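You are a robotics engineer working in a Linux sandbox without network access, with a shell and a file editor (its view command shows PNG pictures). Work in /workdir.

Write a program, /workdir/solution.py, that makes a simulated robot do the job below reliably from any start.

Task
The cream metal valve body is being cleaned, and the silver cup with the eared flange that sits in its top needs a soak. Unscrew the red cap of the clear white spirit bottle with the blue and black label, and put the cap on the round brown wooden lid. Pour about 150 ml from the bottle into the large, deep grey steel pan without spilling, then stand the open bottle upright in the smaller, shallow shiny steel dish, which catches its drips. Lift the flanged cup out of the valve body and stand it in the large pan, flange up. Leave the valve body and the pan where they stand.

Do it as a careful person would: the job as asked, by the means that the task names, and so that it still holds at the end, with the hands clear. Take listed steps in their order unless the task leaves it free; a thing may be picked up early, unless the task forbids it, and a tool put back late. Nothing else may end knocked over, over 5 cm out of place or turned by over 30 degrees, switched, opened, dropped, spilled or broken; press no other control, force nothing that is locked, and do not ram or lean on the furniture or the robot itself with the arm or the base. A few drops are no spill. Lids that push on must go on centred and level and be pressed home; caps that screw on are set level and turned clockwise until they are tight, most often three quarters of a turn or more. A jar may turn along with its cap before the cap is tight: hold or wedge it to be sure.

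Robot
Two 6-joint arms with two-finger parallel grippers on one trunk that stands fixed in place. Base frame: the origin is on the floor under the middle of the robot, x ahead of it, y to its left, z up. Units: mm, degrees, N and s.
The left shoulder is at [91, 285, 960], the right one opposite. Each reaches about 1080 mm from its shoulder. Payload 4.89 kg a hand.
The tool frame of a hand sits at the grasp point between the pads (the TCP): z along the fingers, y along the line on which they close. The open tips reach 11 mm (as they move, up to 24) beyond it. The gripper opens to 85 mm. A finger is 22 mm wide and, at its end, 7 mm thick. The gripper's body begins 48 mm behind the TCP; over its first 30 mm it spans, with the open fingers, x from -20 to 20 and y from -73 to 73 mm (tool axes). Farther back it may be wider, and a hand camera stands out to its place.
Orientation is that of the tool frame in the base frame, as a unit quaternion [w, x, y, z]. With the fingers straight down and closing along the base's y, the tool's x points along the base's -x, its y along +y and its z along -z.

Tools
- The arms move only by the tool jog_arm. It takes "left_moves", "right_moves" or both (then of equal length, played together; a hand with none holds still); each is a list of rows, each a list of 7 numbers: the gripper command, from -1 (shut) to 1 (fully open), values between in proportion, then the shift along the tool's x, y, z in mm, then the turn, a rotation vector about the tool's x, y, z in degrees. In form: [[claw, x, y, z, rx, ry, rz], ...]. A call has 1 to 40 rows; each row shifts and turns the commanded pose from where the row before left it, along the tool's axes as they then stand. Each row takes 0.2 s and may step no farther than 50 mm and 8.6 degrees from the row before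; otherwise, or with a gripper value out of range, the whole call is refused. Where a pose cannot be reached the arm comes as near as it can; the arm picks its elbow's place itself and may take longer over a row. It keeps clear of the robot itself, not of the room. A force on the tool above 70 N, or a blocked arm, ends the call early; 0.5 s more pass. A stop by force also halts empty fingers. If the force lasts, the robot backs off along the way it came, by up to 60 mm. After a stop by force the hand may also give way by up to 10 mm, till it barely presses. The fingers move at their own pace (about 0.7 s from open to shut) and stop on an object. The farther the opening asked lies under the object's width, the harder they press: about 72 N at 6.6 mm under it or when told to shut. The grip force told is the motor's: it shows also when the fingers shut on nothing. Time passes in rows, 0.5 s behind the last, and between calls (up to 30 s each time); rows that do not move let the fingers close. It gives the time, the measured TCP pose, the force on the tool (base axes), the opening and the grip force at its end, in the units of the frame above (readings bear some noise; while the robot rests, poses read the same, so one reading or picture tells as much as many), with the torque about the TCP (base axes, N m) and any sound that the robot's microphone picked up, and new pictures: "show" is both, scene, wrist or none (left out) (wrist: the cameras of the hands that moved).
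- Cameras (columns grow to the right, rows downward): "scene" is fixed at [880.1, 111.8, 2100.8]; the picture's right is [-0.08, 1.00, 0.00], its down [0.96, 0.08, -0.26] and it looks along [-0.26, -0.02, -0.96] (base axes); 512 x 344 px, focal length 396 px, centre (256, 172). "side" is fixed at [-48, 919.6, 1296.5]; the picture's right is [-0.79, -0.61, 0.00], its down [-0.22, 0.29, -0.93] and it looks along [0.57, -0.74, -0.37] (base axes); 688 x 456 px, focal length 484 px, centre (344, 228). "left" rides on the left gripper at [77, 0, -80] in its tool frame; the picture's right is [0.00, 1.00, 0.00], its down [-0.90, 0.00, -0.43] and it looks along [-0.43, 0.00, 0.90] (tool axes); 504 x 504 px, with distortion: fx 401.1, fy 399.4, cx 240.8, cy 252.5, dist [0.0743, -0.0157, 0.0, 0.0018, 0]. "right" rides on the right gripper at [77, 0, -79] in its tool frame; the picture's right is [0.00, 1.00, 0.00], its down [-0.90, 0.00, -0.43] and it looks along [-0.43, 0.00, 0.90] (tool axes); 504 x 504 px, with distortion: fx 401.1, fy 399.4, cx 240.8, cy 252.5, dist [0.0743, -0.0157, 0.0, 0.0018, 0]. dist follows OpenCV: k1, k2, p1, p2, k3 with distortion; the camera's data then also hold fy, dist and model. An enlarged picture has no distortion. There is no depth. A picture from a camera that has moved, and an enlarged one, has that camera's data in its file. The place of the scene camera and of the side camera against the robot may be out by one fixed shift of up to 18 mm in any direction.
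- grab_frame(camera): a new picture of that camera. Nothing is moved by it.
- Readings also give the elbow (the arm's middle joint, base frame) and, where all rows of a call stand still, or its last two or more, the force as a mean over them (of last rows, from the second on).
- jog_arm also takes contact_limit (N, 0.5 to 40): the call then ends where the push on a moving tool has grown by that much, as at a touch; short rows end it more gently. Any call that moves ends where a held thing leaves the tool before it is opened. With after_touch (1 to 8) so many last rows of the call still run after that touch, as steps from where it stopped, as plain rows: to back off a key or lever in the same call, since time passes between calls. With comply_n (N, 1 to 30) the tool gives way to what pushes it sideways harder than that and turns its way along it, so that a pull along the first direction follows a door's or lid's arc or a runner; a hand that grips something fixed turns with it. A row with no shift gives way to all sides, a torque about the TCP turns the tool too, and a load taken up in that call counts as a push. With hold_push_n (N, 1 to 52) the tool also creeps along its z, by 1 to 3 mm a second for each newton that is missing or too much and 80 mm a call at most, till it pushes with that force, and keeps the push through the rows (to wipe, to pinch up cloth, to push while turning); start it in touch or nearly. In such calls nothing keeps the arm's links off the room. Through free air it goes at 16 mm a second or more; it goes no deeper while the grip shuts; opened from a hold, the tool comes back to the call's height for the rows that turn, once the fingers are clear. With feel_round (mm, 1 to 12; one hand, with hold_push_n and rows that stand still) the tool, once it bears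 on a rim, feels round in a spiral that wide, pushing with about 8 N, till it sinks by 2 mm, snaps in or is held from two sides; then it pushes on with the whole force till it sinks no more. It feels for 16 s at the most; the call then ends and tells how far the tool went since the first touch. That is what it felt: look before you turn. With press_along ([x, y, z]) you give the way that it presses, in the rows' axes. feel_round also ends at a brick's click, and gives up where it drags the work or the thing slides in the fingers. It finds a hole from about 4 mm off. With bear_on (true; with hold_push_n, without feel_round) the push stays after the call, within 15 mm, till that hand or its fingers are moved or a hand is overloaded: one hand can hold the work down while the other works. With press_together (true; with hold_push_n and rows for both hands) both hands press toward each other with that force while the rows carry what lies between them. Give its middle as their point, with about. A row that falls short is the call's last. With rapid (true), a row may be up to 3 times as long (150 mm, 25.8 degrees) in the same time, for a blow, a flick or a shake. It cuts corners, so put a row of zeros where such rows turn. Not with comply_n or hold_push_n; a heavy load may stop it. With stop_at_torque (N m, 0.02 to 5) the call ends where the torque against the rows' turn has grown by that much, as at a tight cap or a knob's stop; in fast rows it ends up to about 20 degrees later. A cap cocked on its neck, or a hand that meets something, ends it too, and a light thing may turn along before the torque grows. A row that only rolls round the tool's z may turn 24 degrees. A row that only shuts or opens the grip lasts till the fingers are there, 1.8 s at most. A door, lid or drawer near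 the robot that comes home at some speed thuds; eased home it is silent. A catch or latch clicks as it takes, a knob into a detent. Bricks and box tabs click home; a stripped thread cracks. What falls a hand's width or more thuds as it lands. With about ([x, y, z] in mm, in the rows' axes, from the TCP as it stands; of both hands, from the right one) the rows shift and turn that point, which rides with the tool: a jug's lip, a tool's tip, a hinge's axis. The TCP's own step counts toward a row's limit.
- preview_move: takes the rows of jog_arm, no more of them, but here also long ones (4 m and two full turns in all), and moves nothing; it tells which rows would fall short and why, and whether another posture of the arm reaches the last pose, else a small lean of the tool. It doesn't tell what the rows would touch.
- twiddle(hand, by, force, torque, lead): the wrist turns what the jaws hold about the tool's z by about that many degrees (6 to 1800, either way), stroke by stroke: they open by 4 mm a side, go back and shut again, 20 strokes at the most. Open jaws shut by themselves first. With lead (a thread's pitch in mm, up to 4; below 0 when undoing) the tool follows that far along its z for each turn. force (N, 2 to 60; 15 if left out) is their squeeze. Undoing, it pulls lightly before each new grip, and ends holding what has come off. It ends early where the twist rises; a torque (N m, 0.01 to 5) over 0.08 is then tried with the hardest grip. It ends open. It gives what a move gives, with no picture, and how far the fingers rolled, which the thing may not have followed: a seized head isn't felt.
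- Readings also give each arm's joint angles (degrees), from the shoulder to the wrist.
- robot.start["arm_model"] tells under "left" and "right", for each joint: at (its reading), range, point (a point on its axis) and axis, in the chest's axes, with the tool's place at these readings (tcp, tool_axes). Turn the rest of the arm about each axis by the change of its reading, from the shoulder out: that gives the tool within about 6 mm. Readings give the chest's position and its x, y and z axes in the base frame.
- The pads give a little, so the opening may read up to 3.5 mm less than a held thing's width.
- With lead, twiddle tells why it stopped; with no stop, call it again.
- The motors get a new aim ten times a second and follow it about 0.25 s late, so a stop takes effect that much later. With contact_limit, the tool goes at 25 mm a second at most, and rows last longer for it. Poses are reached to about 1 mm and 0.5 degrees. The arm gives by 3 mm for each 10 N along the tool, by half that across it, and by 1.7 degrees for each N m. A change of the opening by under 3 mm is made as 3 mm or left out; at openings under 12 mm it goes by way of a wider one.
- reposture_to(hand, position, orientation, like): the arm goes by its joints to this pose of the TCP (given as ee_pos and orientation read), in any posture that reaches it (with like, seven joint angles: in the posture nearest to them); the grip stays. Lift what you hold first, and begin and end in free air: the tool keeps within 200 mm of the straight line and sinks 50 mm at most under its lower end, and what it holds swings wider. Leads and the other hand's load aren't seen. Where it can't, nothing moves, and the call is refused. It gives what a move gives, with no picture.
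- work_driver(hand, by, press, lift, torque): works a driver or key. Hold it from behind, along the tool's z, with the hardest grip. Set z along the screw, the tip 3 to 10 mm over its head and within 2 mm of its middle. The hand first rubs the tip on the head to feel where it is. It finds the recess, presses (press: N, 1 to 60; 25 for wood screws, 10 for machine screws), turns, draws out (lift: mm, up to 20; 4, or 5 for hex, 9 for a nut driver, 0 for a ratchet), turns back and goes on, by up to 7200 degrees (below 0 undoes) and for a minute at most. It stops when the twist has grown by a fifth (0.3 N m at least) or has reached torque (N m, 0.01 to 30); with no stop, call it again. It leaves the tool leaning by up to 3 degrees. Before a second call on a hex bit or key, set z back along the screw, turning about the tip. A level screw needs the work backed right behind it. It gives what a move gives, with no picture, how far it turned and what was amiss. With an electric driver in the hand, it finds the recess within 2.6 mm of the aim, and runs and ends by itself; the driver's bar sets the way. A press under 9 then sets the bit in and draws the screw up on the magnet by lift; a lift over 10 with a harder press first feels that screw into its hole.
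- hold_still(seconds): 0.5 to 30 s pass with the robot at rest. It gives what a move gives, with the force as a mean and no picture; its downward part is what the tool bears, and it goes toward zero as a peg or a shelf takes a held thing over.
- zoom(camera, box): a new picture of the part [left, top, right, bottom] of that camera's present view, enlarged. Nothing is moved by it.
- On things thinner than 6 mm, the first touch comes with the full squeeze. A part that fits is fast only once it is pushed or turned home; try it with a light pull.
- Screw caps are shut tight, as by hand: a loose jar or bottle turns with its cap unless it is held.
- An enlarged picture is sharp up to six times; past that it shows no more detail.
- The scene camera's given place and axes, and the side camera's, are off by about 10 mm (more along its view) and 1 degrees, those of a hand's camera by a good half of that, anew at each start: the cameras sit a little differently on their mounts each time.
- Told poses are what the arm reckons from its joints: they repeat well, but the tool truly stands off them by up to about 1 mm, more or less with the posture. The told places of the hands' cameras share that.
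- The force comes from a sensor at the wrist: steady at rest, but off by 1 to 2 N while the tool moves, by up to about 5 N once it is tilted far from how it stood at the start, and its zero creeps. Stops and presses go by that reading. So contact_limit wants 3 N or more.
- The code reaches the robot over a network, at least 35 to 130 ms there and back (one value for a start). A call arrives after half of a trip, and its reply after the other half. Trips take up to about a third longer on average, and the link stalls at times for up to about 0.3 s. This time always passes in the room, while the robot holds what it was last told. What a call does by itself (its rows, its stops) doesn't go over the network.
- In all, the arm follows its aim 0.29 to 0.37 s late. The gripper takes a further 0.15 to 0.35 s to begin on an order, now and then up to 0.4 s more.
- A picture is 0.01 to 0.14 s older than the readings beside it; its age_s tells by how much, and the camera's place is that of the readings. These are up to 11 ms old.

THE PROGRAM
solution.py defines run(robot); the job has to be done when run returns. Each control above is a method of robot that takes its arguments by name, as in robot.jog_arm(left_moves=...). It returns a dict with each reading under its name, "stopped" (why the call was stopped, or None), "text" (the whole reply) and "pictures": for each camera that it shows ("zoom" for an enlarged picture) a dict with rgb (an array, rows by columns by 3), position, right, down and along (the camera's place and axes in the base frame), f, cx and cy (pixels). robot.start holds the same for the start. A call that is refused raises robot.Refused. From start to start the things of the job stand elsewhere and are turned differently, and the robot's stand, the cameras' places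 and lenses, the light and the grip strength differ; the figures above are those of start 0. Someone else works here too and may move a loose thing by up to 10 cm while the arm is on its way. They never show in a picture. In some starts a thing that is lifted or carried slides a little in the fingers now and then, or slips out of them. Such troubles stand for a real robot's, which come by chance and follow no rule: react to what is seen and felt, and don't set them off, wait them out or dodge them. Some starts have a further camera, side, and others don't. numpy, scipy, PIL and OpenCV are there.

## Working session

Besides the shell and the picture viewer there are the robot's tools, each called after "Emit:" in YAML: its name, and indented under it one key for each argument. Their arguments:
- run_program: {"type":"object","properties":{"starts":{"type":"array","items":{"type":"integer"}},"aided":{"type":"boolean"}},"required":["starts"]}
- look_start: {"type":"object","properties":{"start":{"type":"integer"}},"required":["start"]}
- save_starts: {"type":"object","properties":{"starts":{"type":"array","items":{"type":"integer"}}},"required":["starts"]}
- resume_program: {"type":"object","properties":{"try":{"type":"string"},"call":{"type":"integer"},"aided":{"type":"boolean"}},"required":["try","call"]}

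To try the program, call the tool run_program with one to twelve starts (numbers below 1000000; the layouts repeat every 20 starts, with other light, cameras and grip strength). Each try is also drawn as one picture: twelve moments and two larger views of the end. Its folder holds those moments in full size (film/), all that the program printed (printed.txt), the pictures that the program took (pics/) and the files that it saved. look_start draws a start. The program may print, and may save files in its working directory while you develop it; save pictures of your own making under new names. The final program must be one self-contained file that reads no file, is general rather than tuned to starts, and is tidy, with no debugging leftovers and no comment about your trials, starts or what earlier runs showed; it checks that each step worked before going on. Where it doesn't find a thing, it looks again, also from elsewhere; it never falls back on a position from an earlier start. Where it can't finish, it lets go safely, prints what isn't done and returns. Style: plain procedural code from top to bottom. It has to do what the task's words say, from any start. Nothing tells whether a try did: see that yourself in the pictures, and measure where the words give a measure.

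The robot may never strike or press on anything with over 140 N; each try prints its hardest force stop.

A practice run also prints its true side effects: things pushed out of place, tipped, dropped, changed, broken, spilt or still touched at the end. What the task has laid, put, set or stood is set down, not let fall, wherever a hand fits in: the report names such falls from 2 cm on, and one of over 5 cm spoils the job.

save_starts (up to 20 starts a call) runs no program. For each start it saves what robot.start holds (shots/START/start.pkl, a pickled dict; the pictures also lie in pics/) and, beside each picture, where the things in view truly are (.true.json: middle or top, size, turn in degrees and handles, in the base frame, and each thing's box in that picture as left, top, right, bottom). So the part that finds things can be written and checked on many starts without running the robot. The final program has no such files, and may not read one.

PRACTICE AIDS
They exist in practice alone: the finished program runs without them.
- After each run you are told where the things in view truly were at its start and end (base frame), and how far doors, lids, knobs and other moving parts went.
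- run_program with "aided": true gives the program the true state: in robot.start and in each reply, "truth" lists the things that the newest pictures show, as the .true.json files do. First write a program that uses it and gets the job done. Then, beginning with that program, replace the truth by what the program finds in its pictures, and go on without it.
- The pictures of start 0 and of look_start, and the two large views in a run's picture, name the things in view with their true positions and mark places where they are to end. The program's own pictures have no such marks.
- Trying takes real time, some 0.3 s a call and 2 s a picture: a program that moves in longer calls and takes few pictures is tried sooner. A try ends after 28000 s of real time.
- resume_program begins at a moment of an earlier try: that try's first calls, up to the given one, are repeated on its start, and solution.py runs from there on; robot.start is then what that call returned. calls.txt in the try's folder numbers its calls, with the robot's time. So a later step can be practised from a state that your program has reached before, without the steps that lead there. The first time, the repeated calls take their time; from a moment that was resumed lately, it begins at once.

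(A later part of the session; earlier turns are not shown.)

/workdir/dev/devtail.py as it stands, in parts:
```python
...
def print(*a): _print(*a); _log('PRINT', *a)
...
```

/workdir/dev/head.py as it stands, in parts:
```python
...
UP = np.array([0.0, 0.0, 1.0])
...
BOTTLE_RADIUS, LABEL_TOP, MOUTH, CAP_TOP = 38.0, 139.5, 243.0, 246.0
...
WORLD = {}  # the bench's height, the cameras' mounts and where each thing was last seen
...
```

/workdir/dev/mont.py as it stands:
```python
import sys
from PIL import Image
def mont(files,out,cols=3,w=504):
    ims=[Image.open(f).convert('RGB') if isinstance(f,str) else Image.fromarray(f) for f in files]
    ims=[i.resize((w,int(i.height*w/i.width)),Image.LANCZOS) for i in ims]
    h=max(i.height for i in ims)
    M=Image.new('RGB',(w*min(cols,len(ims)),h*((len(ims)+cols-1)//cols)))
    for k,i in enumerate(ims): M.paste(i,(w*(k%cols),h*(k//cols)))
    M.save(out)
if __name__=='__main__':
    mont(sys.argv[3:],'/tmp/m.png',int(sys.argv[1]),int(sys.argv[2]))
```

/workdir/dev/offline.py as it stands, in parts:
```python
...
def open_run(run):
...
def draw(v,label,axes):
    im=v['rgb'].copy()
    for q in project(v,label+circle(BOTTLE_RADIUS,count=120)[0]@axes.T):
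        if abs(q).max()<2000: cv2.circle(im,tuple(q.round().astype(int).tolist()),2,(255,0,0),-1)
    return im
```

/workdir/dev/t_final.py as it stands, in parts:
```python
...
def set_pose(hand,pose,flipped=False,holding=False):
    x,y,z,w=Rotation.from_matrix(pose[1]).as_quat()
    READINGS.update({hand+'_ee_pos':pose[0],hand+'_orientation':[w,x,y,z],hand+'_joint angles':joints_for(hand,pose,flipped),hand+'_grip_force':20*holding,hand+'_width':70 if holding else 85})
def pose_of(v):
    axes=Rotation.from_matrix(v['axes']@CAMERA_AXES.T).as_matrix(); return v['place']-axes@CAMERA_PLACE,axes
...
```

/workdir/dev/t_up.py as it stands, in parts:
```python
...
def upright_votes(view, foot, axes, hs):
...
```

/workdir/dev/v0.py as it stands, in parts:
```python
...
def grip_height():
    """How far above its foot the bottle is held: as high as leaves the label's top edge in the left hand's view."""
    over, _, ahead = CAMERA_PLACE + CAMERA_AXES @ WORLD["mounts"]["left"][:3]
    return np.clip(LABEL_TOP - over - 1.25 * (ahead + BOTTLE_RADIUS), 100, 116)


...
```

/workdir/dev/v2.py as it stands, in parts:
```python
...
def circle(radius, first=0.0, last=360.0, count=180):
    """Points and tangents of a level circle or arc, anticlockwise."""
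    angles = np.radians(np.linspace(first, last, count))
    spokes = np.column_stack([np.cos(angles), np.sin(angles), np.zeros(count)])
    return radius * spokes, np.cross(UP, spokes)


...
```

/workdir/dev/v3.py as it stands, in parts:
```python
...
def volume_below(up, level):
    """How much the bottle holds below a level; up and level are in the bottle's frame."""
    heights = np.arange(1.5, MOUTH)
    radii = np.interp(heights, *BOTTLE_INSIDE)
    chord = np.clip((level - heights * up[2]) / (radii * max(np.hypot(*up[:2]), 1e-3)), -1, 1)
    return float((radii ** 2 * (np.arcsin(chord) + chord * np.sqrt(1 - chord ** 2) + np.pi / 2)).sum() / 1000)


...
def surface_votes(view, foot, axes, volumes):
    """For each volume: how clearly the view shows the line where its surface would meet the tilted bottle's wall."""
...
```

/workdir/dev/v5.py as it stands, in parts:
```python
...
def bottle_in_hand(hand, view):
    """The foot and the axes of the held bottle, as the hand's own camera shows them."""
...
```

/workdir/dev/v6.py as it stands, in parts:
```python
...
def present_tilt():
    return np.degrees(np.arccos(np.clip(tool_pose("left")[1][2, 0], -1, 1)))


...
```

View /tmp/ends.png

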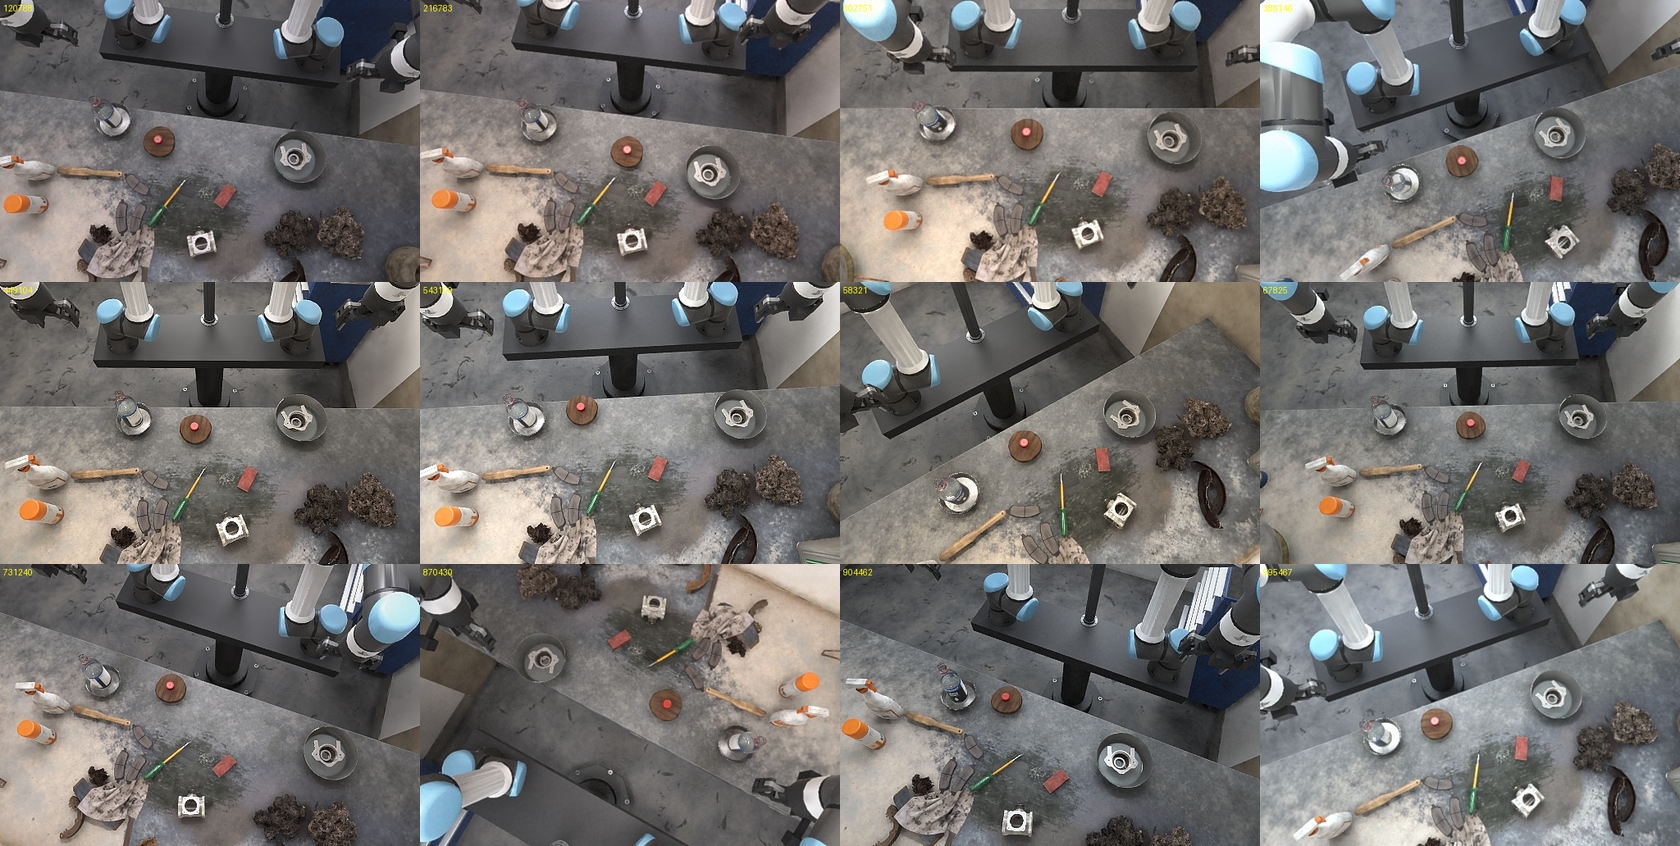

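View /workdir/runs/023_start543109/film.png

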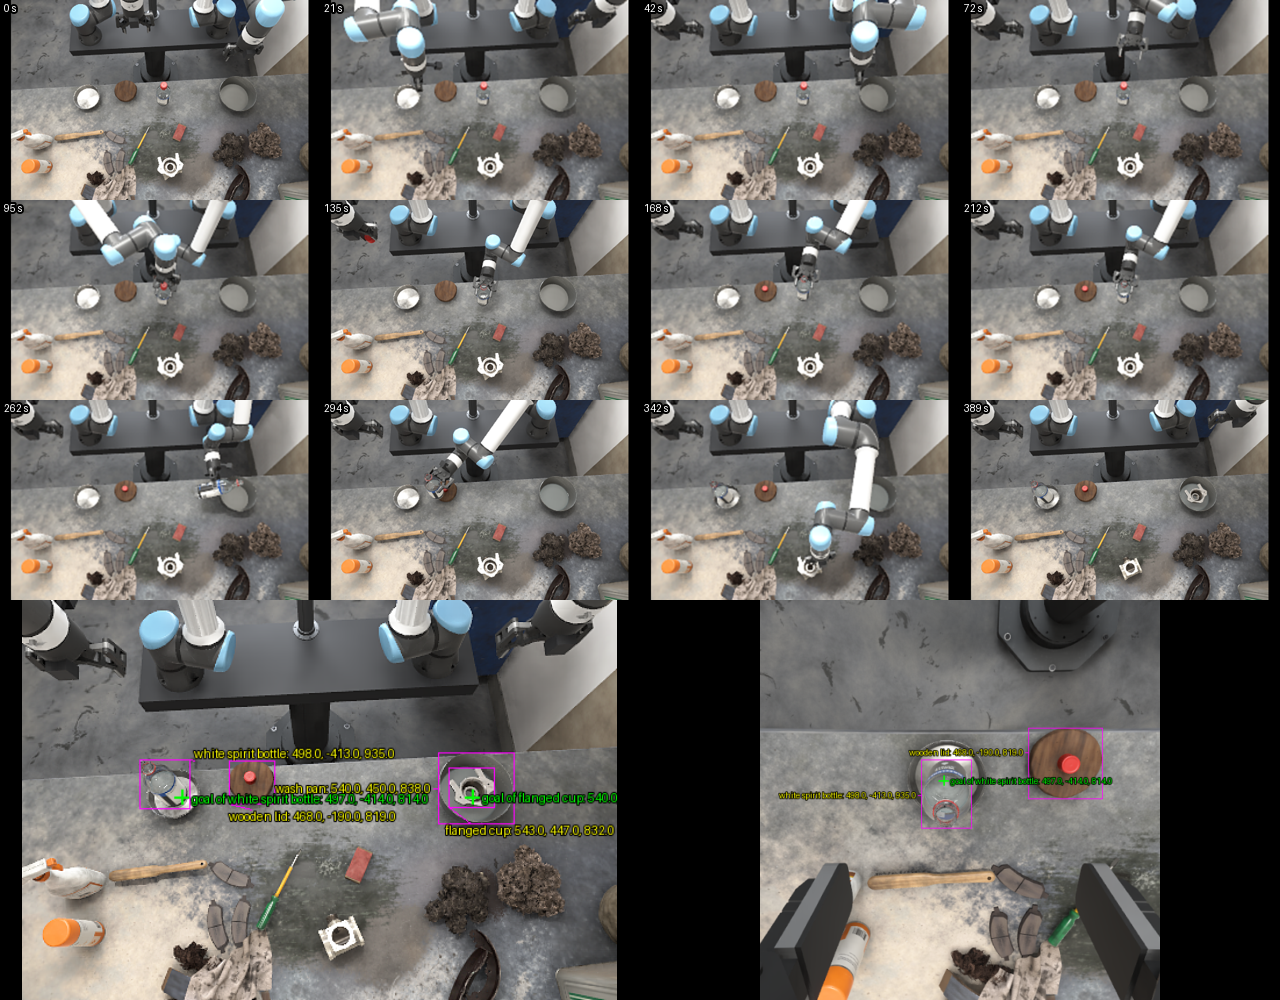

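```bash
cd /workdir/dev && python3 - <<'E'
exec(open('/workdir/dev/offline.py').read())
ims=[]
for run in ('023_start543109','023_start904462'):
    V=open_run(run); print(run,grip_height(),WORLD['mounts']['left'])
    for n,v in list(V.items())[9:]:
        if v['camera']!='left': continue
        pose=pose_of(v)
        if abs(pose[1][2,2])>0.05 or pose[0][2]<WORLD['bench']+170: continue
        set_pose('left',pose,True,True)
        if run.endswith('109') and (present_tilt()>5 or len(ims)>=5): continue
        foot,axes=bottle_in_hand('left',v)
        txt=''
        if present_tilt()>5:
            vols=np.arange(150,760,2.); vo=surface_votes(v,foot,axes,vols); txt='seen %.0f (%.0f)'%(vols[vo.argmax()],vo.max())
        else:
            hs=np.arange(60,175,0.25); vo,P=upright_votes(v,foot,axes,hs); txt='upright h %.1f %.0f (%.0f)'%(hs[vo.argmax()],volume_below(UP,hs[vo.argmax()]),vo.max())
        print(n,'slide %.1f'%((pose[0]-foot)@axes[:,2]-grip_height()),'lean %.1f'%np.degrees(np.arcsin(axes[:,2]@pose[1][:,2])),'tilt %.1f'%present_tilt(),txt)
        if len(ims)<8 and not 57<present_tilt(): ims.append(draw(v,foot+LABEL_TOP*axes[:,2],axes) if run.endswith('109') else v['rgb'])
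mont(ims,'/tmp/m.png',4,400)
E
```

```text
023_start543109 115.2246519481541 [ 3.5 -0.3 -0.8  0.1  0.5 -0.9]
94 slide 25.0 lean -0.0 tilt 0.3 upright h 125.0 520 (259)
98 slide 25.0 lean 0.0 tilt 0.4 upright h 125.0 520 (257)
127 slide 25.0 lean 0.0 tilt 0.4 upright h 134.5 560 (188)
131 slide 25.0 lean -0.0 tilt 0.5 upright h 134.8 562 (173)
159 slide 2.7 lean -1.3 tilt 0.1 upright h 145.8 609 (504)
023_start904462 106.82441820639775 [-4.3 -2.7  6.1  0.  -0.2 -0.2]
91 slide 2.7 lean -1.6 tilt 0.3 upright h 139.5 581 (482)
97 slide 3.0 lean -1.5 tilt 53.5 seen 586 (383)
100 slide 3.0 lean -1.5 tilt 60.1 seen 588 (504)
118 slide 2.8 lean -1.8 tilt 0.4 upright h 109.2 452 (256)
127 slide 3.0 lean -1.7 tilt 0.1 upright h 141.2 588 (291)
```

View /tmp/m.png

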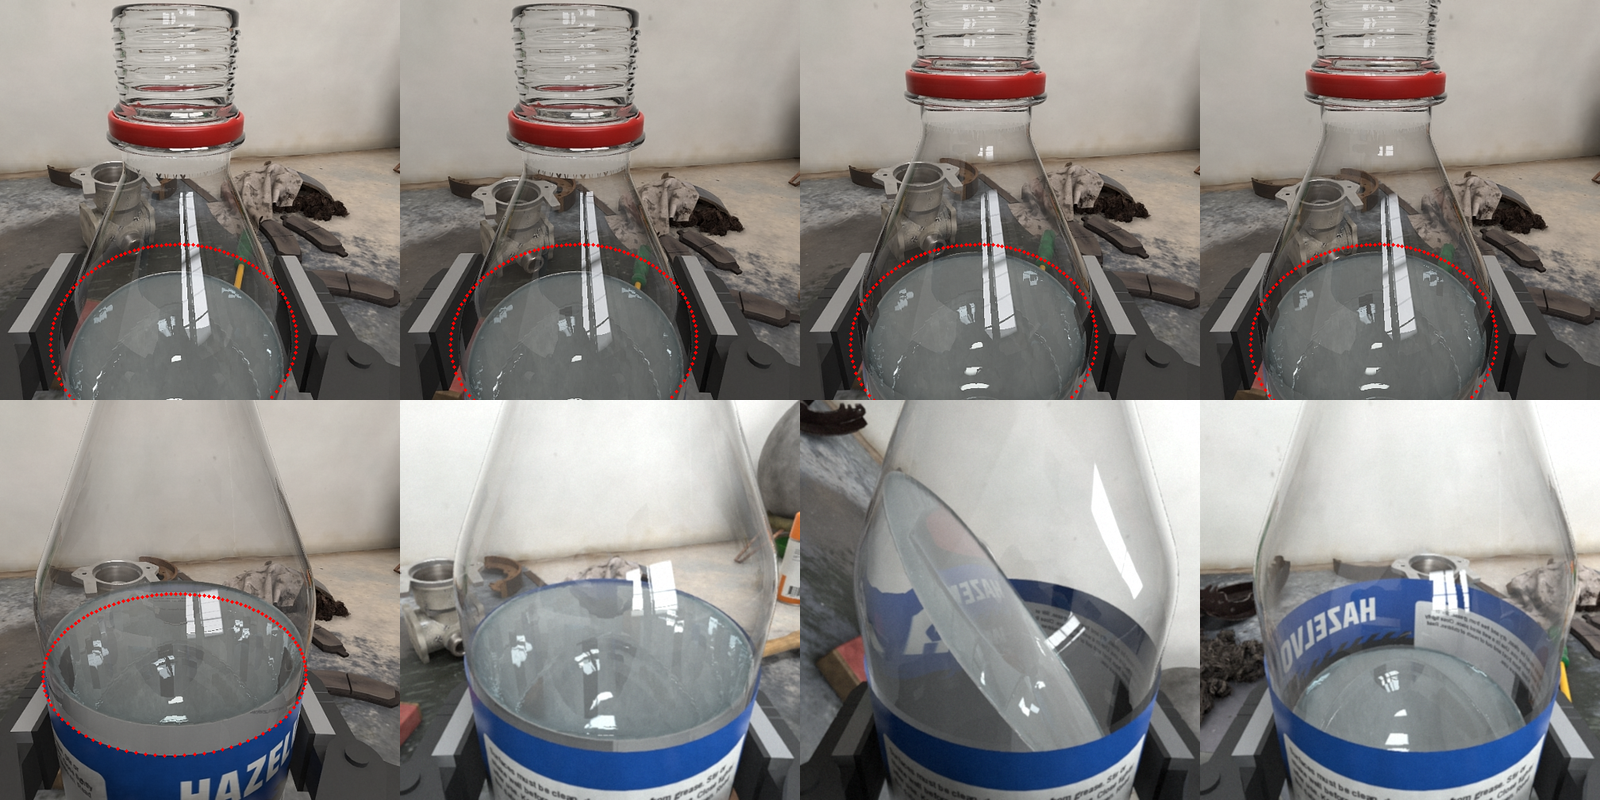

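```bash
cd /workdir && cp solution.py dev/final_021.py && sha1sum solution.py && sed -n 50,85p runs/023_start543109/calls.txt | tr '\n' ';' && cat > solution.py <<'E'
def run(robot):
    s = robot.start
    print(s["t"], s["left_ee_pos"], s["left_width"], s["left_grip_force"], s["left_wrist_force"])
    for _ in range(7):
        s = robot.jog_arm(left_moves=[[67.3 / 42.5 - 1, 7.5, 0, 0, 0, 0, 0]] * 2)
        print(s["t"], s["left_ee_pos"], s["left_width"], s["left_grip_force"], s["left_wrist_force"], s["stopped"])
    robot.grab_frame(camera="left")
E
```

```text
6708b38fa0fdaa06766d55205356c7a2555b14f3  solution.py
50 97.2 s jog_arm;51 100.4 s jog_arm;52 125.5 s twiddle;53 127.8 s jog_arm;54 128.8 s jog_arm;55 135.1 s jog_arm;56 135.2 s grab_frame;57 136.3 s hold_still;58 136.4 s grab_frame;59 139.5 s jog_arm;60 141.7 s jog_arm;61 141.8 s grab_frame;62 143.0 s hold_still;63 143.1 s grab_frame;64 144.2 s jog_arm;65 148.3 s jog_arm;66 149.9 s jog_arm;67 152.1 s jog_arm;68 153.9 s jog_arm;69 155.0 s hold_still;70 155.2 s grab_frame;71 157.3 s jog_arm;72 159.9 s jog_arm;73 163.3 s jog_arm;74 164.5 s hold_still;75 164.6 s grab_frame;76 166.0 s jog_arm;77 167.2 s jog_arm;78 168.3 s hold_still;79 168.4 s grab_frame;80 171.0 s jog_arm;81 175.3 s jog_arm;82 176.9 s jog_arm;83 179.5 s jog_arm;84 180.7 s hold_still;85 180.8 s grab_frame;
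```

```bash
cd /workdir && wc -l solution.py dev/final_021.py && sha1sum solution.py dev/final_021.py runs/023_start543109/solution.py && cat solution.py | head -10 && ls runs | tail -4
```

```text
    7 solution.py
 1463 dev/final_021.py
 1470 total
da5d9d74c03e308783551466c2e28d745aa0fe84  solution.py
6708b38fa0fdaa06766d55205356c7a2555b14f3  dev/final_021.py
6708b38fa0fdaa06766d55205356c7a2555b14f3  runs/023_start543109/solution.py
def run(robot):
    s = robot.start
    print(s["t"], s["left_ee_pos"], s["left_width"], s["left_grip_force"], s["left_wrist_force"])
    for _ in range(7):
        s = robot.jog_arm(left_moves=[[67.3 / 42.5 - 1, 7.5, 0, 0, 0, 0, 0]] * 2)
        print(s["t"], s["left_ee_pos"], s["left_width"], s["left_grip_force"], s["left_wrist_force"], s["stopped"])
    robot.grab_frame(camera="left")
023_start731240
023_start870430
023_start904462
023_start995467
```

Emit:
resume_program:
  try: "023_start543109"
  call: 72

```text
start 543109: the program ran to its end; ended at 169 s after 8 calls; force stops 0; side effects: spirit is still touched; picture: runs/024_start543109/film.png
truly, at the start (base frame, mm): white spirit bottle middle [533.0, 27.0, 921.0], turned -47.0 degrees; wooden lid middle [468.0, -190.0, 819.0], turned 83.0 degrees; wash pan middle [540.0, 450.0, 838.0], turned -172.0 degrees; parts dish top [497.0, -414.0, 814.0], turned 48.0 degrees; flanged cup middle [911.0, 35.0, 905.0], turned -82.0 degrees; wash pan top [540.0, 450.0, 804.0], turned -172.0 degrees; lid middle [533.0, 27.0, 1035.0], turned -47.0 degrees
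truly, at the end (base frame, mm): white spirit bottle middle [535.0, 27.0, 995.0], turned -52.0 degrees; wooden lid middle [468.0, -190.0, 819.0], turned 83.0 degrees; wash pan middle [540.0, 450.0, 838.0], turned -172.0 degrees; parts dish top [497.0, -414.0, 814.0], turned 48.0 degrees; flanged cup middle [911.0, 35.0, 905.0], turned -82.0 degrees; wash pan top [540.0, 450.0, 804.0], turned -172.0 degrees; lid middle [465.0, -191.0, 849.0], turned -177.0 degrees; sanding block middle [732.0, 105.0, 813.0], turned -28.0 degrees; screwdriver middle [781.0, -116.0, 810.0], turned 150.0 degrees; brake pad middle [738.0, -255.0, 806.0], turned -120.0 degrees; valve body middle [911.0, 35.0, 841.0], turned -70.0 degrees
truly, parts that move: degreaser spray trigger turns from 0 (shut) to 20 (open) degrees: -0 at the start, -0 to -0 on the way, -0 at the end
159.9 [532.4, 25.8, 915.6] 70.5 34.6 [-0.1, -1.4, 2.0]
161.1 [532.6, 25.9, 930.7] 70.5 34.6 [0.3, -1.4, -2.7] None
162.3 [532.6, 25.7, 946.3] 73.6 12.9 [0.4, -1.8, 0.2] None
163.5 [532.2, 26.3, 960.5] 70.5 32.4 [0.6, -1.7, -2.8] None
164.8 [532.3, 26.3, 975.0] 70.5 32.1 [0.8, -1.6, -3.2] None
166.0 [532.1, 25.5, 990.8] 70.5 31.7 [0.5, -1.1, -2.7] None
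167.2 [532.2, 26.0, 1005.8] 70.5 31.9 [0.7, -1.6, -2.9] None
168.4 [532.3, 25.8, 1020.3] 70.5 31.9 [0.8, -1.6, -2.4] None
```

```bash
cd /workdir && cp dev/final_021.py solution.py && sha1sum solution.py && python3 -m py_compile solution.py && grep -nE "open\(|pickle|truth|imwrite|\.save\(" solution.py; grep -n "#" solution.py | cut -c1-170
```

```text
6708b38fa0fdaa06766d55205356c7a2555b14f3  solution.py
16:# The left arm; the right one is its mirror image.
28:# The things. Heights count from the bench top.
31:BULK = {"pan": (106, 77), "dish": (76, 43), "lid": (66, 60), "bottle": (39, 247), "cup": (80, 142)}  # radius, height
32:RINGS = {"pan": [(104, 75), (85, 3)], "dish": [(74, 40), (63, 12)], "lid": [(65, 32)],  # round edges: radius, height
38:BOTTLE_BALLS = np.array([[26, 46], [76, 40], [146, 40], [226, 20]], float)  # height, radius
45:DRAIN_TIME = 4.5  # s; what has yet to run out at a tilt, divided by the flow
47:CARRY_HEIGHT = 105.0  # of the bottle's foot
48:POURING_HEIGHT = 148.0  # of the bottle's axis when it lies level
49:SPOUT_SETBACK = 21.0  # of the bottle's mouth from the pan's middle
50:STANDOFF = 95.0  # of the hand from the bottle's axis, before it goes in
51:BOTTLE_SQUEEZED = 67.3  # the opening at which the bottle is held; a much tighter grip would crush it
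52:CAP_SQUEEZED = 31.5  # the opening at which the cap is carried
53:FINGER_STEP = 3.2  # the least change of the opening that the gripper makes
54:SURE = 0.42  # the least score at which a thing counts as found
55:TRIES = 4  # of each step
57:READINGS = {}  # the robot's latest readings, and the opening last asked of each gripper
58:WORLD = {}  # the bench's height, the cameras' mounts and where each thing was last seen
65:# ---------------------------------------------------------------- arm geometry
201:# ---------------------------------------------------------------- cameras
351:# ---------------------------------------------------------------- finding things
636:# ---------------------------------------------------------------- moving and looking
820:# ---------------------------------------------------------------- handling the bottle
868:    if share < 0.3:  # the label has slid down out of the picture
1005:# ---------------------------------------------------------------- the cap
1041:    WORLD["uncapped"] = True  # from now on, the cap may be loose
1142:# ---------------------------------------------------------------- pouring
1249:                WORLD["in bottle"] -= 0.2 * running  # this much runs out while the bottle is tilted back
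1311:# ---------------------------------------------------------------- the flanged cup
1413:# ---------------------------------------------------------------- the job
```

Emit:
run_program:
  starts: [614852,47193,785534,259875,933016,171457,468298,826739,350160,692503]

```text
start 614852: the program ran to its end; ended at 290 s after 164 calls; force stops 0; side effects: none; picture: runs/025_start614852/film.png
truly, at the start (base frame, mm): white spirit bottle middle [447.0, 48.0, 921.0], turned 76.0 degrees; wooden lid middle [419.0, -140.0, 819.0], turned 17.0 degrees; wash pan middle [466.0, 272.0, 838.0], turned -56.0 degrees; parts dish top [530.0, -320.0, 814.0], turned -179.0 degrees; flanged cup middle [861.0, 135.0, 905.0], turned -82.0 degrees; wash pan top [466.0, 272.0, 804.0], turned -56.0 degrees; lid middle [447.0, 48.0, 1035.0], turned 76.0 degrees
truly, at the end (base frame, mm): white spirit bottle middle [531.0, -320.0, 935.0], turned 66.0 degrees; wooden lid middle [419.0, -140.0, 819.0], turned 17.0 degrees; wash pan middle [466.0, 272.0, 838.0], turned -56.0 degrees; flanged cup middle [469.0, 261.0, 832.0], turned -72.0 degrees; wash pan top [466.0, 272.0, 804.0], turned -56.0 degrees; degreaser spray trigger middle [677.0, -516.0, 1025.0], turned to -0.0 degrees (shut 0.0, open 20.0)
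truly, parts that move: degreaser spray trigger turns from 0 (shut) to 20 (open) degrees: -0 at the start, -0 to -0 on the way, -0 at the end
Poured about 150 ml.
The job is done.

start 47193: the program ran to its end; ended at 293 s after 158 calls; force stops 0; side effects: none; picture: runs/025_start47193/film.png
truly, at the start (base frame, mm): white spirit bottle middle [581.0, -1.0, 921.0], turned 93.0 degrees; wooden lid middle [549.0, -197.0, 819.0], turned -106.0 degrees; wash pan middle [630.0, 365.0, 838.0], turned 105.0 degrees; parts dish top [524.0, -417.0, 814.0], turned -136.0 degrees; flanged cup middle [911.0, 85.0, 905.0], turned -82.0 degrees; wash pan top [630.0, 365.0, 804.0], turned 105.0 degrees; lid middle [581.0, -1.0, 1035.0], turned 93.0 degrees
truly, at the end (base frame, mm): white spirit bottle middle [527.0, -418.0, 935.0], turned 76.0 degrees; wooden lid middle [549.0, -197.0, 819.0], turned -106.0 degrees; wash pan middle [630.0, 365.0, 838.0], turned 105.0 degrees; parts dish top [524.0, -417.0, 814.0], turned -136.0 degrees; flanged cup middle [634.0, 351.0, 832.0], turned -71.0 degrees; wash pan top [630.0, 365.0, 804.0], turned 105.0 degrees
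truly, parts that move: degreaser spray trigger turns from 0 (shut) to 20 (open) degrees: -0 at the start, -0 to -0 on the way, -0 at the end
Poured about 147 ml.
The job is done.

start 785534: the program ran to its end; ended at 358 s after 190 calls; force stops 0; side effects: none; picture: runs/025_start785534/film.png
truly, at the start (base frame, mm): white spirit bottle middle [589.0, 6.0, 921.0], turned 120.0 degrees; wooden lid middle [541.0, -362.0, 819.0], turned -144.0 degrees; wash pan middle [509.0, 364.0, 838.0], turned -153.0 degrees; parts dish top [543.0, -550.0, 814.0], turned 83.0 degrees; flanged cup middle [911.0, 35.0, 905.0], turned -82.0 degrees; wash pan top [509.0, 364.0, 804.0], turned -153.0 degrees; lid middle [589.0, 6.0, 1035.0], turned 120.0 degrees
truly, at the end (base frame, mm): white spirit bottle middle [546.0, -553.0, 935.0], turned 70.0 degrees; wooden lid middle [541.0, -362.0, 819.0], turned -144.0 degrees; wash pan middle [509.0, 364.0, 838.0], turned -153.0 degrees; parts dish top [543.0, -550.0, 814.0], turned 83.0 degrees; flanged cup middle [513.0, 356.0, 832.0], turned -72.0 degrees; wash pan top [509.0, 364.0, 804.0], turned -153.0 degrees
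truly, parts that move: degreaser spray trigger turns from 0 (shut) to 20 (open) degrees: -0 at the start, -0 to -0 on the way, -0 at the end
Poured about 148 ml.
The job is done.

start 259875: the program ran to its end; ended at 288 s after 158 calls; force stops 0; side effects: none; picture: runs/025_start259875/film.png
truly, at the start (base frame, mm): white spirit bottle middle [508.0, 155.0, 921.0], turned -54.0 degrees; wooden lid middle [481.0, -156.0, 819.0], turned 146.0 degrees; wash pan middle [562.0, 379.0, 838.0], turned -141.0 degrees; parts dish top [532.0, -432.0, 814.0], turned -170.0 degrees; flanged cup middle [911.0, 35.0, 905.0], turned -82.0 degrees; wash pan top [562.0, 379.0, 804.0], turned -141.0 degrees; lid middle [508.0, 155.0, 1035.0], turned -54.0 degrees
truly, at the end (base frame, mm): white spirit bottle middle [536.0, -436.0, 935.0], turned -86.0 degrees; wooden lid middle [481.0, -156.0, 819.0], turned 146.0 degrees; wash pan middle [562.0, 379.0, 838.0], turned -141.0 degrees; parts dish top [532.0, -432.0, 814.0], turned -170.0 degrees; flanged cup middle [567.0, 369.0, 832.0], turned -71.0 degrees; wash pan top [562.0, 379.0, 804.0], turned -141.0 degrees
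truly, parts that move: degreaser spray trigger turns from 0 (shut) to 20 (open) degrees: -0 at the start, -0 to -0 on the way, -0 at the end
Poured about 147 ml.
The job is done.

start 933016: the program ran to its end; ended at 303 s after 162 calls; force stops 0; side effects: none; picture: runs/025_start933016/film.png
truly, at the start (base frame, mm): white spirit bottle middle [600.0, -77.0, 921.0], turned 53.0 degrees; wooden lid middle [521.0, 96.0, 819.0], turned 15.0 degrees; wash pan middle [592.0, 494.0, 838.0], turned 77.0 degrees; parts dish top [538.0, -395.0, 814.0], turned -98.0 degrees; flanged cup middle [961.0, 135.0, 905.0], turned -82.0 degrees; wash pan top [592.0, 494.0, 804.0], turned 77.0 degrees; lid middle [600.0, -77.0, 1035.0], turned 53.0 degrees
truly, at the end (base frame, mm): white spirit bottle middle [538.0, -397.0, 935.0], turned 40.0 degrees; wooden lid middle [521.0, 96.0, 819.0], turned 15.0 degrees; wash pan middle [592.0, 494.0, 838.0], turned 77.0 degrees; parts dish top [538.0, -395.0, 814.0], turned -98.0 degrees; flanged cup middle [594.0, 485.0, 832.0], turned -74.0 degrees; wash pan top [592.0, 494.0, 804.0], turned 77.0 degrees
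truly, parts that move: degreaser spray trigger turns from 0 (shut) to 20 (open) degrees: -0 at the start, -0 to -0 on the way, -0 at the end
Poured about 152 ml.
The job is done.

start 171457: the program ran to its end; ended at 290 s after 166 calls; force stops 0; side effects: none; picture: runs/025_start171457/film.png
truly, at the start (base frame, mm): white spirit bottle middle [489.0, 52.0, 921.0], turned -27.0 degrees; wooden lid middle [468.0, -129.0, 819.0], turned 82.0 degrees; wash pan middle [514.0, 335.0, 838.0], turned 144.0 degrees; parts dish top [478.0, -489.0, 814.0], turned -81.0 degrees; flanged cup middle [911.0, 35.0, 905.0], turned -82.0 degrees; wash pan top [514.0, 335.0, 804.0], turned 144.0 degrees; lid middle [489.0, 52.0, 1035.0], turned -27.0 degrees; brake pad middle [738.0, -255.0, 806.0], turned -120.0 degrees
truly, at the end (base frame, mm): white spirit bottle middle [481.0, -494.0, 935.0], turned -66.0 degrees; wooden lid middle [468.0, -129.0, 819.0], turned 82.0 degrees; wash pan middle [514.0, 335.0, 838.0], turned 144.0 degrees; parts dish top [478.0, -489.0, 814.0], turned -81.0 degrees; flanged cup middle [518.0, 326.0, 832.0], turned -71.0 degrees; wash pan top [514.0, 335.0, 804.0], turned 144.0 degrees
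truly, parts that move: degreaser spray trigger turns from 0 (shut) to 20 (open) degrees: -0 at the start, -0 to -0 on the way, -0 at the end
Poured about 149 ml.
The job is done.

start 468298: the program ran to its end; ended at 291 s after 160 calls; force stops 0; side effects: none; picture: runs/025_start468298/film.png
truly, at the start (base frame, mm): white spirit bottle middle [548.0, 129.0, 921.0], turned 63.0 degrees; wooden lid middle [619.0, -97.0, 819.0], turned 9.0 degrees; wash pan middle [645.0, 482.0, 838.0], turned 176.0 degrees; parts dish top [597.0, -357.0, 814.0], turned 64.0 degrees; flanged cup middle [961.0, 135.0, 905.0], turned -82.0 degrees; wash pan top [645.0, 482.0, 804.0], turned 176.0 degrees; lid middle [548.0, 129.0, 1035.0], turned 63.0 degrees
truly, at the end (base frame, mm): white spirit bottle middle [598.0, -356.0, 935.0], turned 44.0 degrees; wooden lid middle [619.0, -97.0, 819.0], turned 9.0 degrees; wash pan middle [645.0, 482.0, 838.0], turned 176.0 degrees; parts dish top [597.0, -357.0, 814.0], turned 64.0 degrees; flanged cup middle [648.0, 473.0, 832.0], turned -72.0 degrees; wash pan top [645.0, 482.0, 804.0], turned 176.0 degrees
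truly, parts that move: degreaser spray trigger turns from 0 (shut) to 20 (open) degrees: -0 at the start, -0 to -0 on the way, -0 at the end
Poured about 152 ml.
The job is done.

start 826739: the program ran to its end; ended at 290 s after 163 calls; force stops 0; side effects: none; picture: runs/025_start826739/film.png
truly, at the start (base frame, mm): white spirit bottle middle [562.0, -11.0, 921.0], turned 74.0 degrees; wooden lid middle [558.0, -150.0, 819.0], turned -87.0 degrees; wash pan middle [593.0, 347.0, 838.0], turned -110.0 degrees; parts dish top [633.0, -413.0, 814.0], turned -176.0 degrees; flanged cup middle [961.0, 85.0, 905.0], turned -82.0 degrees; wash pan top [593.0, 347.0, 804.0], turned -110.0 degrees; lid middle [562.0, -11.0, 1035.0], turned 74.0 degrees
truly, at the end (base frame, mm): white spirit bottle middle [635.0, -416.0, 935.0], turned 71.0 degrees; wooden lid middle [558.0, -150.0, 819.0], turned -87.0 degrees; wash pan middle [593.0, 347.0, 838.0], turned -110.0 degrees; parts dish top [633.0, -413.0, 814.0], turned -176.0 degrees; flanged cup middle [596.0, 342.0, 832.0], turned -73.0 degrees; wash pan top [593.0, 347.0, 804.0], turned -110.0 degrees
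truly, parts that move: degreaser spray trigger turns from 0 (shut) to 20 (open) degrees: -0 at the start, -0 to -0 on the way, -0 at the end
Poured about 151 ml.
The job is done.

start 350160: the program ran to its end; ended at 291 s after 160 calls; force stops 0; side effects: none; picture: runs/025_start350160/film.png
truly, at the start (base frame, mm): white spirit bottle middle [517.0, 187.0, 921.0], turned -17.0 degrees; wooden lid middle [500.0, -120.0, 819.0], turned -90.0 degrees; wash pan middle [548.0, 577.0, 838.0], turned 79.0 degrees; parts dish top [571.0, -406.0, 814.0], turned 163.0 degrees; flanged cup middle [911.0, 135.0, 905.0], turned -82.0 degrees; wash pan top [548.0, 577.0, 804.0], turned 79.0 degrees; lid middle [517.0, 187.0, 1035.0], turned -17.0 degrees
truly, at the end (base frame, mm): white spirit bottle middle [563.0, -402.0, 935.0], turned -45.0 degrees; wooden lid middle [500.0, -120.0, 819.0], turned -90.0 degrees; wash pan middle [548.0, 577.0, 838.0], turned 79.0 degrees; parts dish top [571.0, -406.0, 814.0], turned 163.0 degrees; flanged cup middle [550.0, 569.0, 832.0], turned -72.0 degrees; wash pan top [548.0, 577.0, 804.0], turned 79.0 degrees; degreaser spray trigger middle [727.0, -516.0, 1025.0], turned to -0.0 degrees (shut 0.0, open 20.0)
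truly, parts that move: degreaser spray trigger turns from 0 (shut) to 20 (open) degrees: -0 at the start, -0 to -0 on the way, -0 at the end
Poured about 152 ml.
The job is done.

start 692503: the program ran to its end; ended at 296 s after 161 calls; force stops 0; side effects: none; picture: runs/025_start692503/film.png
truly, at the start (base frame, mm): white spirit bottle middle [662.0, 234.0, 921.0], turned 7.0 degrees; wooden lid middle [630.0, 72.0, 819.0], turned -3.0 degrees; wash pan middle [675.0, 411.0, 838.0], turned -174.0 degrees; parts dish top [565.0, -307.0, 814.0], turned 163.0 degrees; flanged cup middle [961.0, 135.0, 905.0], turned -82.0 degrees; wash pan top [675.0, 411.0, 804.0], turned -174.0 degrees; lid middle [662.0, 234.0, 1035.0], turned 7.0 degrees
truly, at the end (base frame, mm): white spirit bottle middle [569.0, -316.0, 935.0], turned -84.0 degrees; wooden lid middle [630.0, 72.0, 819.0], turned -3.0 degrees; wash pan middle [675.0, 411.0, 838.0], turned -174.0 degrees; parts dish top [565.0, -307.0, 814.0], turned 163.0 degrees; flanged cup middle [678.0, 401.0, 832.0], turned -71.0 degrees; wash pan top [675.0, 411.0, 804.0], turned -174.0 degrees
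truly, parts that move: degreaser spray trigger turns from 0 (shut) to 20 (open) degrees: -0 at the start, -0 to -0 on the way, -0 at the end
Poured about 149 ml.
The job is done.
```

```bash
cd /workdir/dev && python3 t_amount.py 025 && python3 - <<'E'
import glob,numpy as np
from mont import mont
from PIL import Image, ImageDraw
ims=[]
for run in sorted(glob.glob('/workdir/runs/025_*')):
    im=Image.open(sorted(glob.glob(run+'/pics/*_scene.png'))[-1]).convert('RGB'); ImageDraw.Draw(im).text((4,4),run.split('start')[1],fill=(255,255,0)); ims.append(np.array(im))
mont(ims,'/tmp/ends.png',4,420)
E
sha1sum /workdir/solution.py /workdir/runs/025_start692503/solution.py
```

```text
025_start171457 621(400/79) -> 461(167/112) 467(166/104) = 158 slide +2 +2 +2
025_start259875 628(448/71) -> 475(178/104) 473(142/120) = 153 slide +1 +2 +2
025_start350160 490(168/140) -> 346(206/81) 346(179/86) = 144 slide +1 +9 +11
025_start468298 621(468/95) -> 467(221/87) 469(204/84) = 153 slide +3 +3 +3
025_start47193 592(317/93) -> 452(203/118) 448(182/102) = 142 slide +3 +5 +5
025_start614852 463(241/111) -> 321(198/84) 323(199/61) = 141 slide +4 +4 +4
025_start692503 505(202/155) 511(186/149) 511(262/144) -> 363(204/110) 363(173/86) = 148 slide +2 +2 +2 +3 +2 +3
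025_start785534 592(160/131) -> 511(185/136) 511(205/132) 511(206/185) = 80 slide +0 +0 +0 +1 +1
025_start826739 465(229/124) -> 317(181/79) 317(173/72) = 148 slide -1 +2 +2
025_start933016 659(522/48) 659(514/49) -> 499(237/100) 492(227/111) = 164 slide +0 +1 +1 +1
6708b38fa0fdaa06766d55205356c7a2555b14f3  /workdir/solution.py
6708b38fa0fdaa06766d55205356c7a2555b14f3  /workdir/runs/025_start692503/solution.py
```

View /tmp/ends.png

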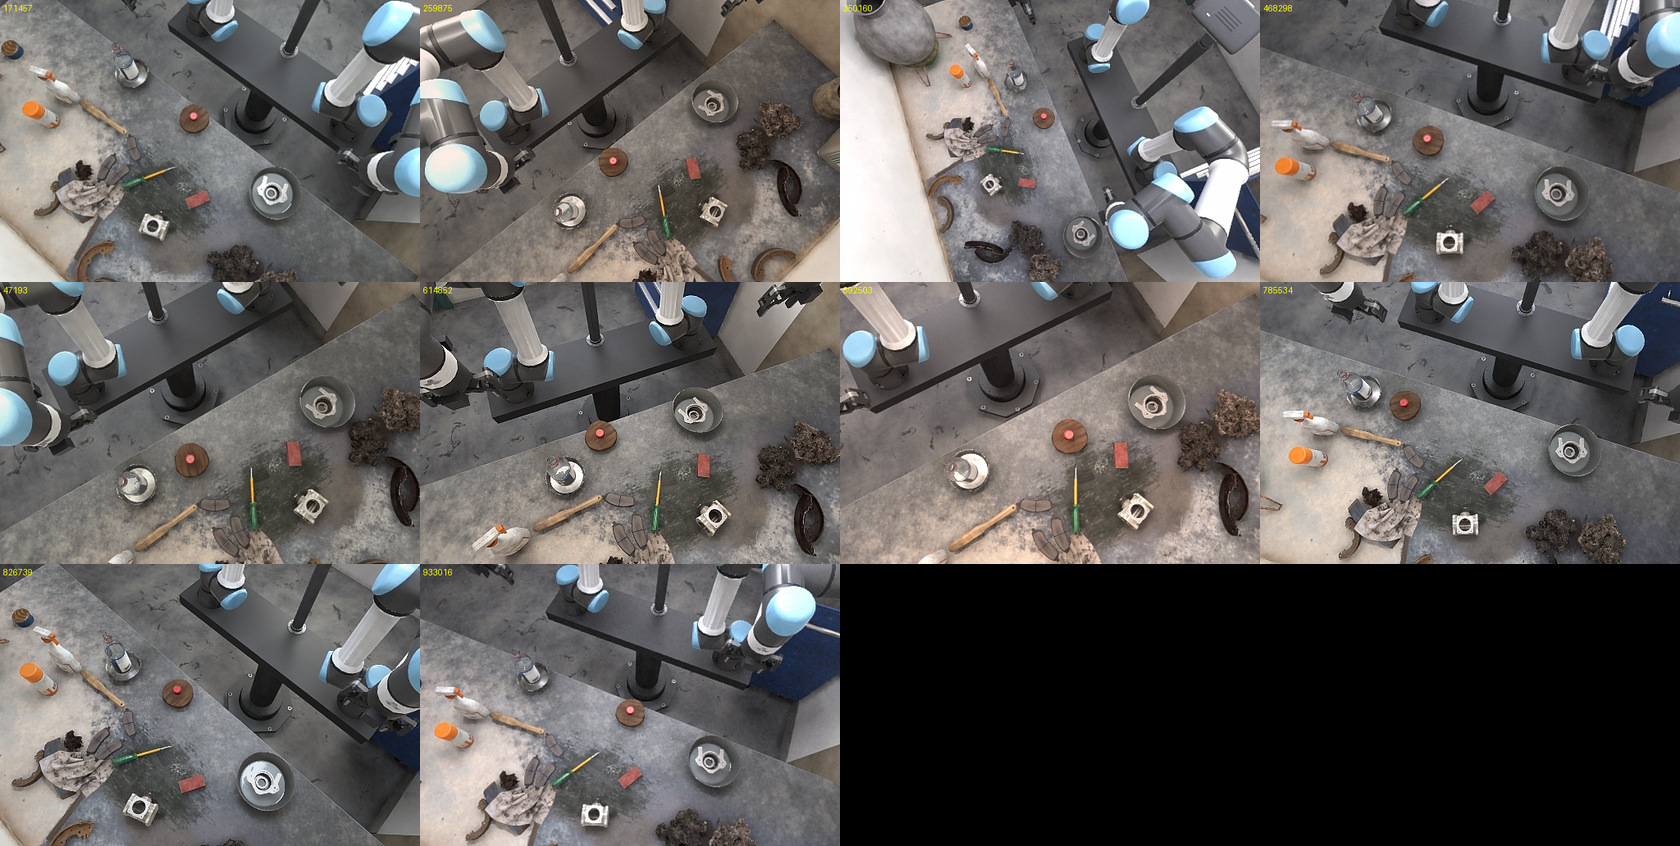

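```bash
cd /workdir/dev && python3 - <<'E'
exec(open('/workdir/dev/offline.py').read())
from scipy.signal import find_peaks
V=open_run('025_start785534'); ims=[]
for n,v in list(V.items())[9:]:
    h=v['camera']
    if h=='scene': continue
    pose=pose_of(v)
    if abs(pose[1][2,2])>0.05 or pose[1][2,0]<0.98 or pose[0][2]<WORLD['bench']+190: continue
    set_pose(h,pose,True,True); foot,axes=bottle_in_hand(h,v)
    hs=np.arange(60,175,0.25); vo,P=upright_votes(v,foot,axes,hs)
    pk=find_peaks(vo,distance=8)[0]; pk=pk[np.argsort(-vo[pk])][:4]
    print(n,h,['%.0f ml (%.0f)'%(volume_below(UP,hs[k]),vo[k]) for k in pk])
    im=v['rgb'].copy(); vols=np.array([volume_below(UP,x) for x in hs])
    for vol,col in ((585,(255,255,0)),(511,(255,0,0)),(435,(0,255,0))):
        for q in P[abs(vols-vol).argmin()][::10]: cv2.circle(im,tuple(q.round().astype(int).tolist()),1,col,-1)
    ims.append(im[170:])
mont([ims[0],ims[1],ims[-1]],'/tmp/m.png',3,540)
E
```

```text
91 left ['588 ml (234)', '537 ml (131)', '721 ml (97)', '549 ml (96)']
120 left ['588 ml (193)', '511 ml (185)', '384 ml (136)', '503 ml (114)']
125 left ['588 ml (231)', '511 ml (205)', '708 ml (151)', '384 ml (132)']
158 right ['585 ml (237)', '511 ml (206)', '384 ml (185)', '374 ml (177)']
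166 right ['588 ml (338)', '511 ml (198)', '380 ml (190)', '558 ml (76)']
```

View /tmp/m.png

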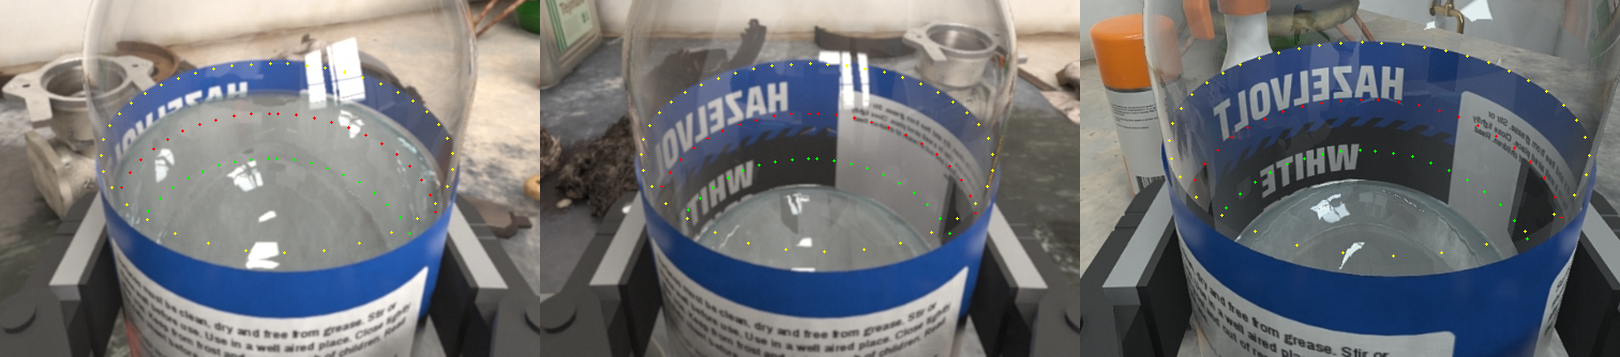

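```bash
cd /workdir/dev && python3 - <<'E'
exec(open('/workdir/dev/offline.py').read())
for run in ('025_start47193','025_start692503','025_start785534'):
    V=open_run(run); out=[]
    for n,v in list(V.items())[9:]:
        if v['camera']!='left': continue
        pose=pose_of(v)
        if abs(pose[1][2,2])>0.05: continue
        set_pose('left',pose,True,True)
        if not 45<present_tilt()<62: continue
        vols=np.arange(150,760,2.); vo=surface_votes(v,*bottle_in_hand('left',v),vols); out.append('%.0f (%.0f)'%(vols[vo.argmax()],vo.max()))
    print(run,out)
E
sha1sum /workdir/solution.py
```

```text
025_start47193 ['596 (362)', '598 (362)']
025_start692503 ['512 (206)', '524 (211)']
025_start785534 ['546 (374)', '550 (405)']
6708b38fa0fdaa06766d55205356c7a2555b14f3  /workdir/solution.py
```

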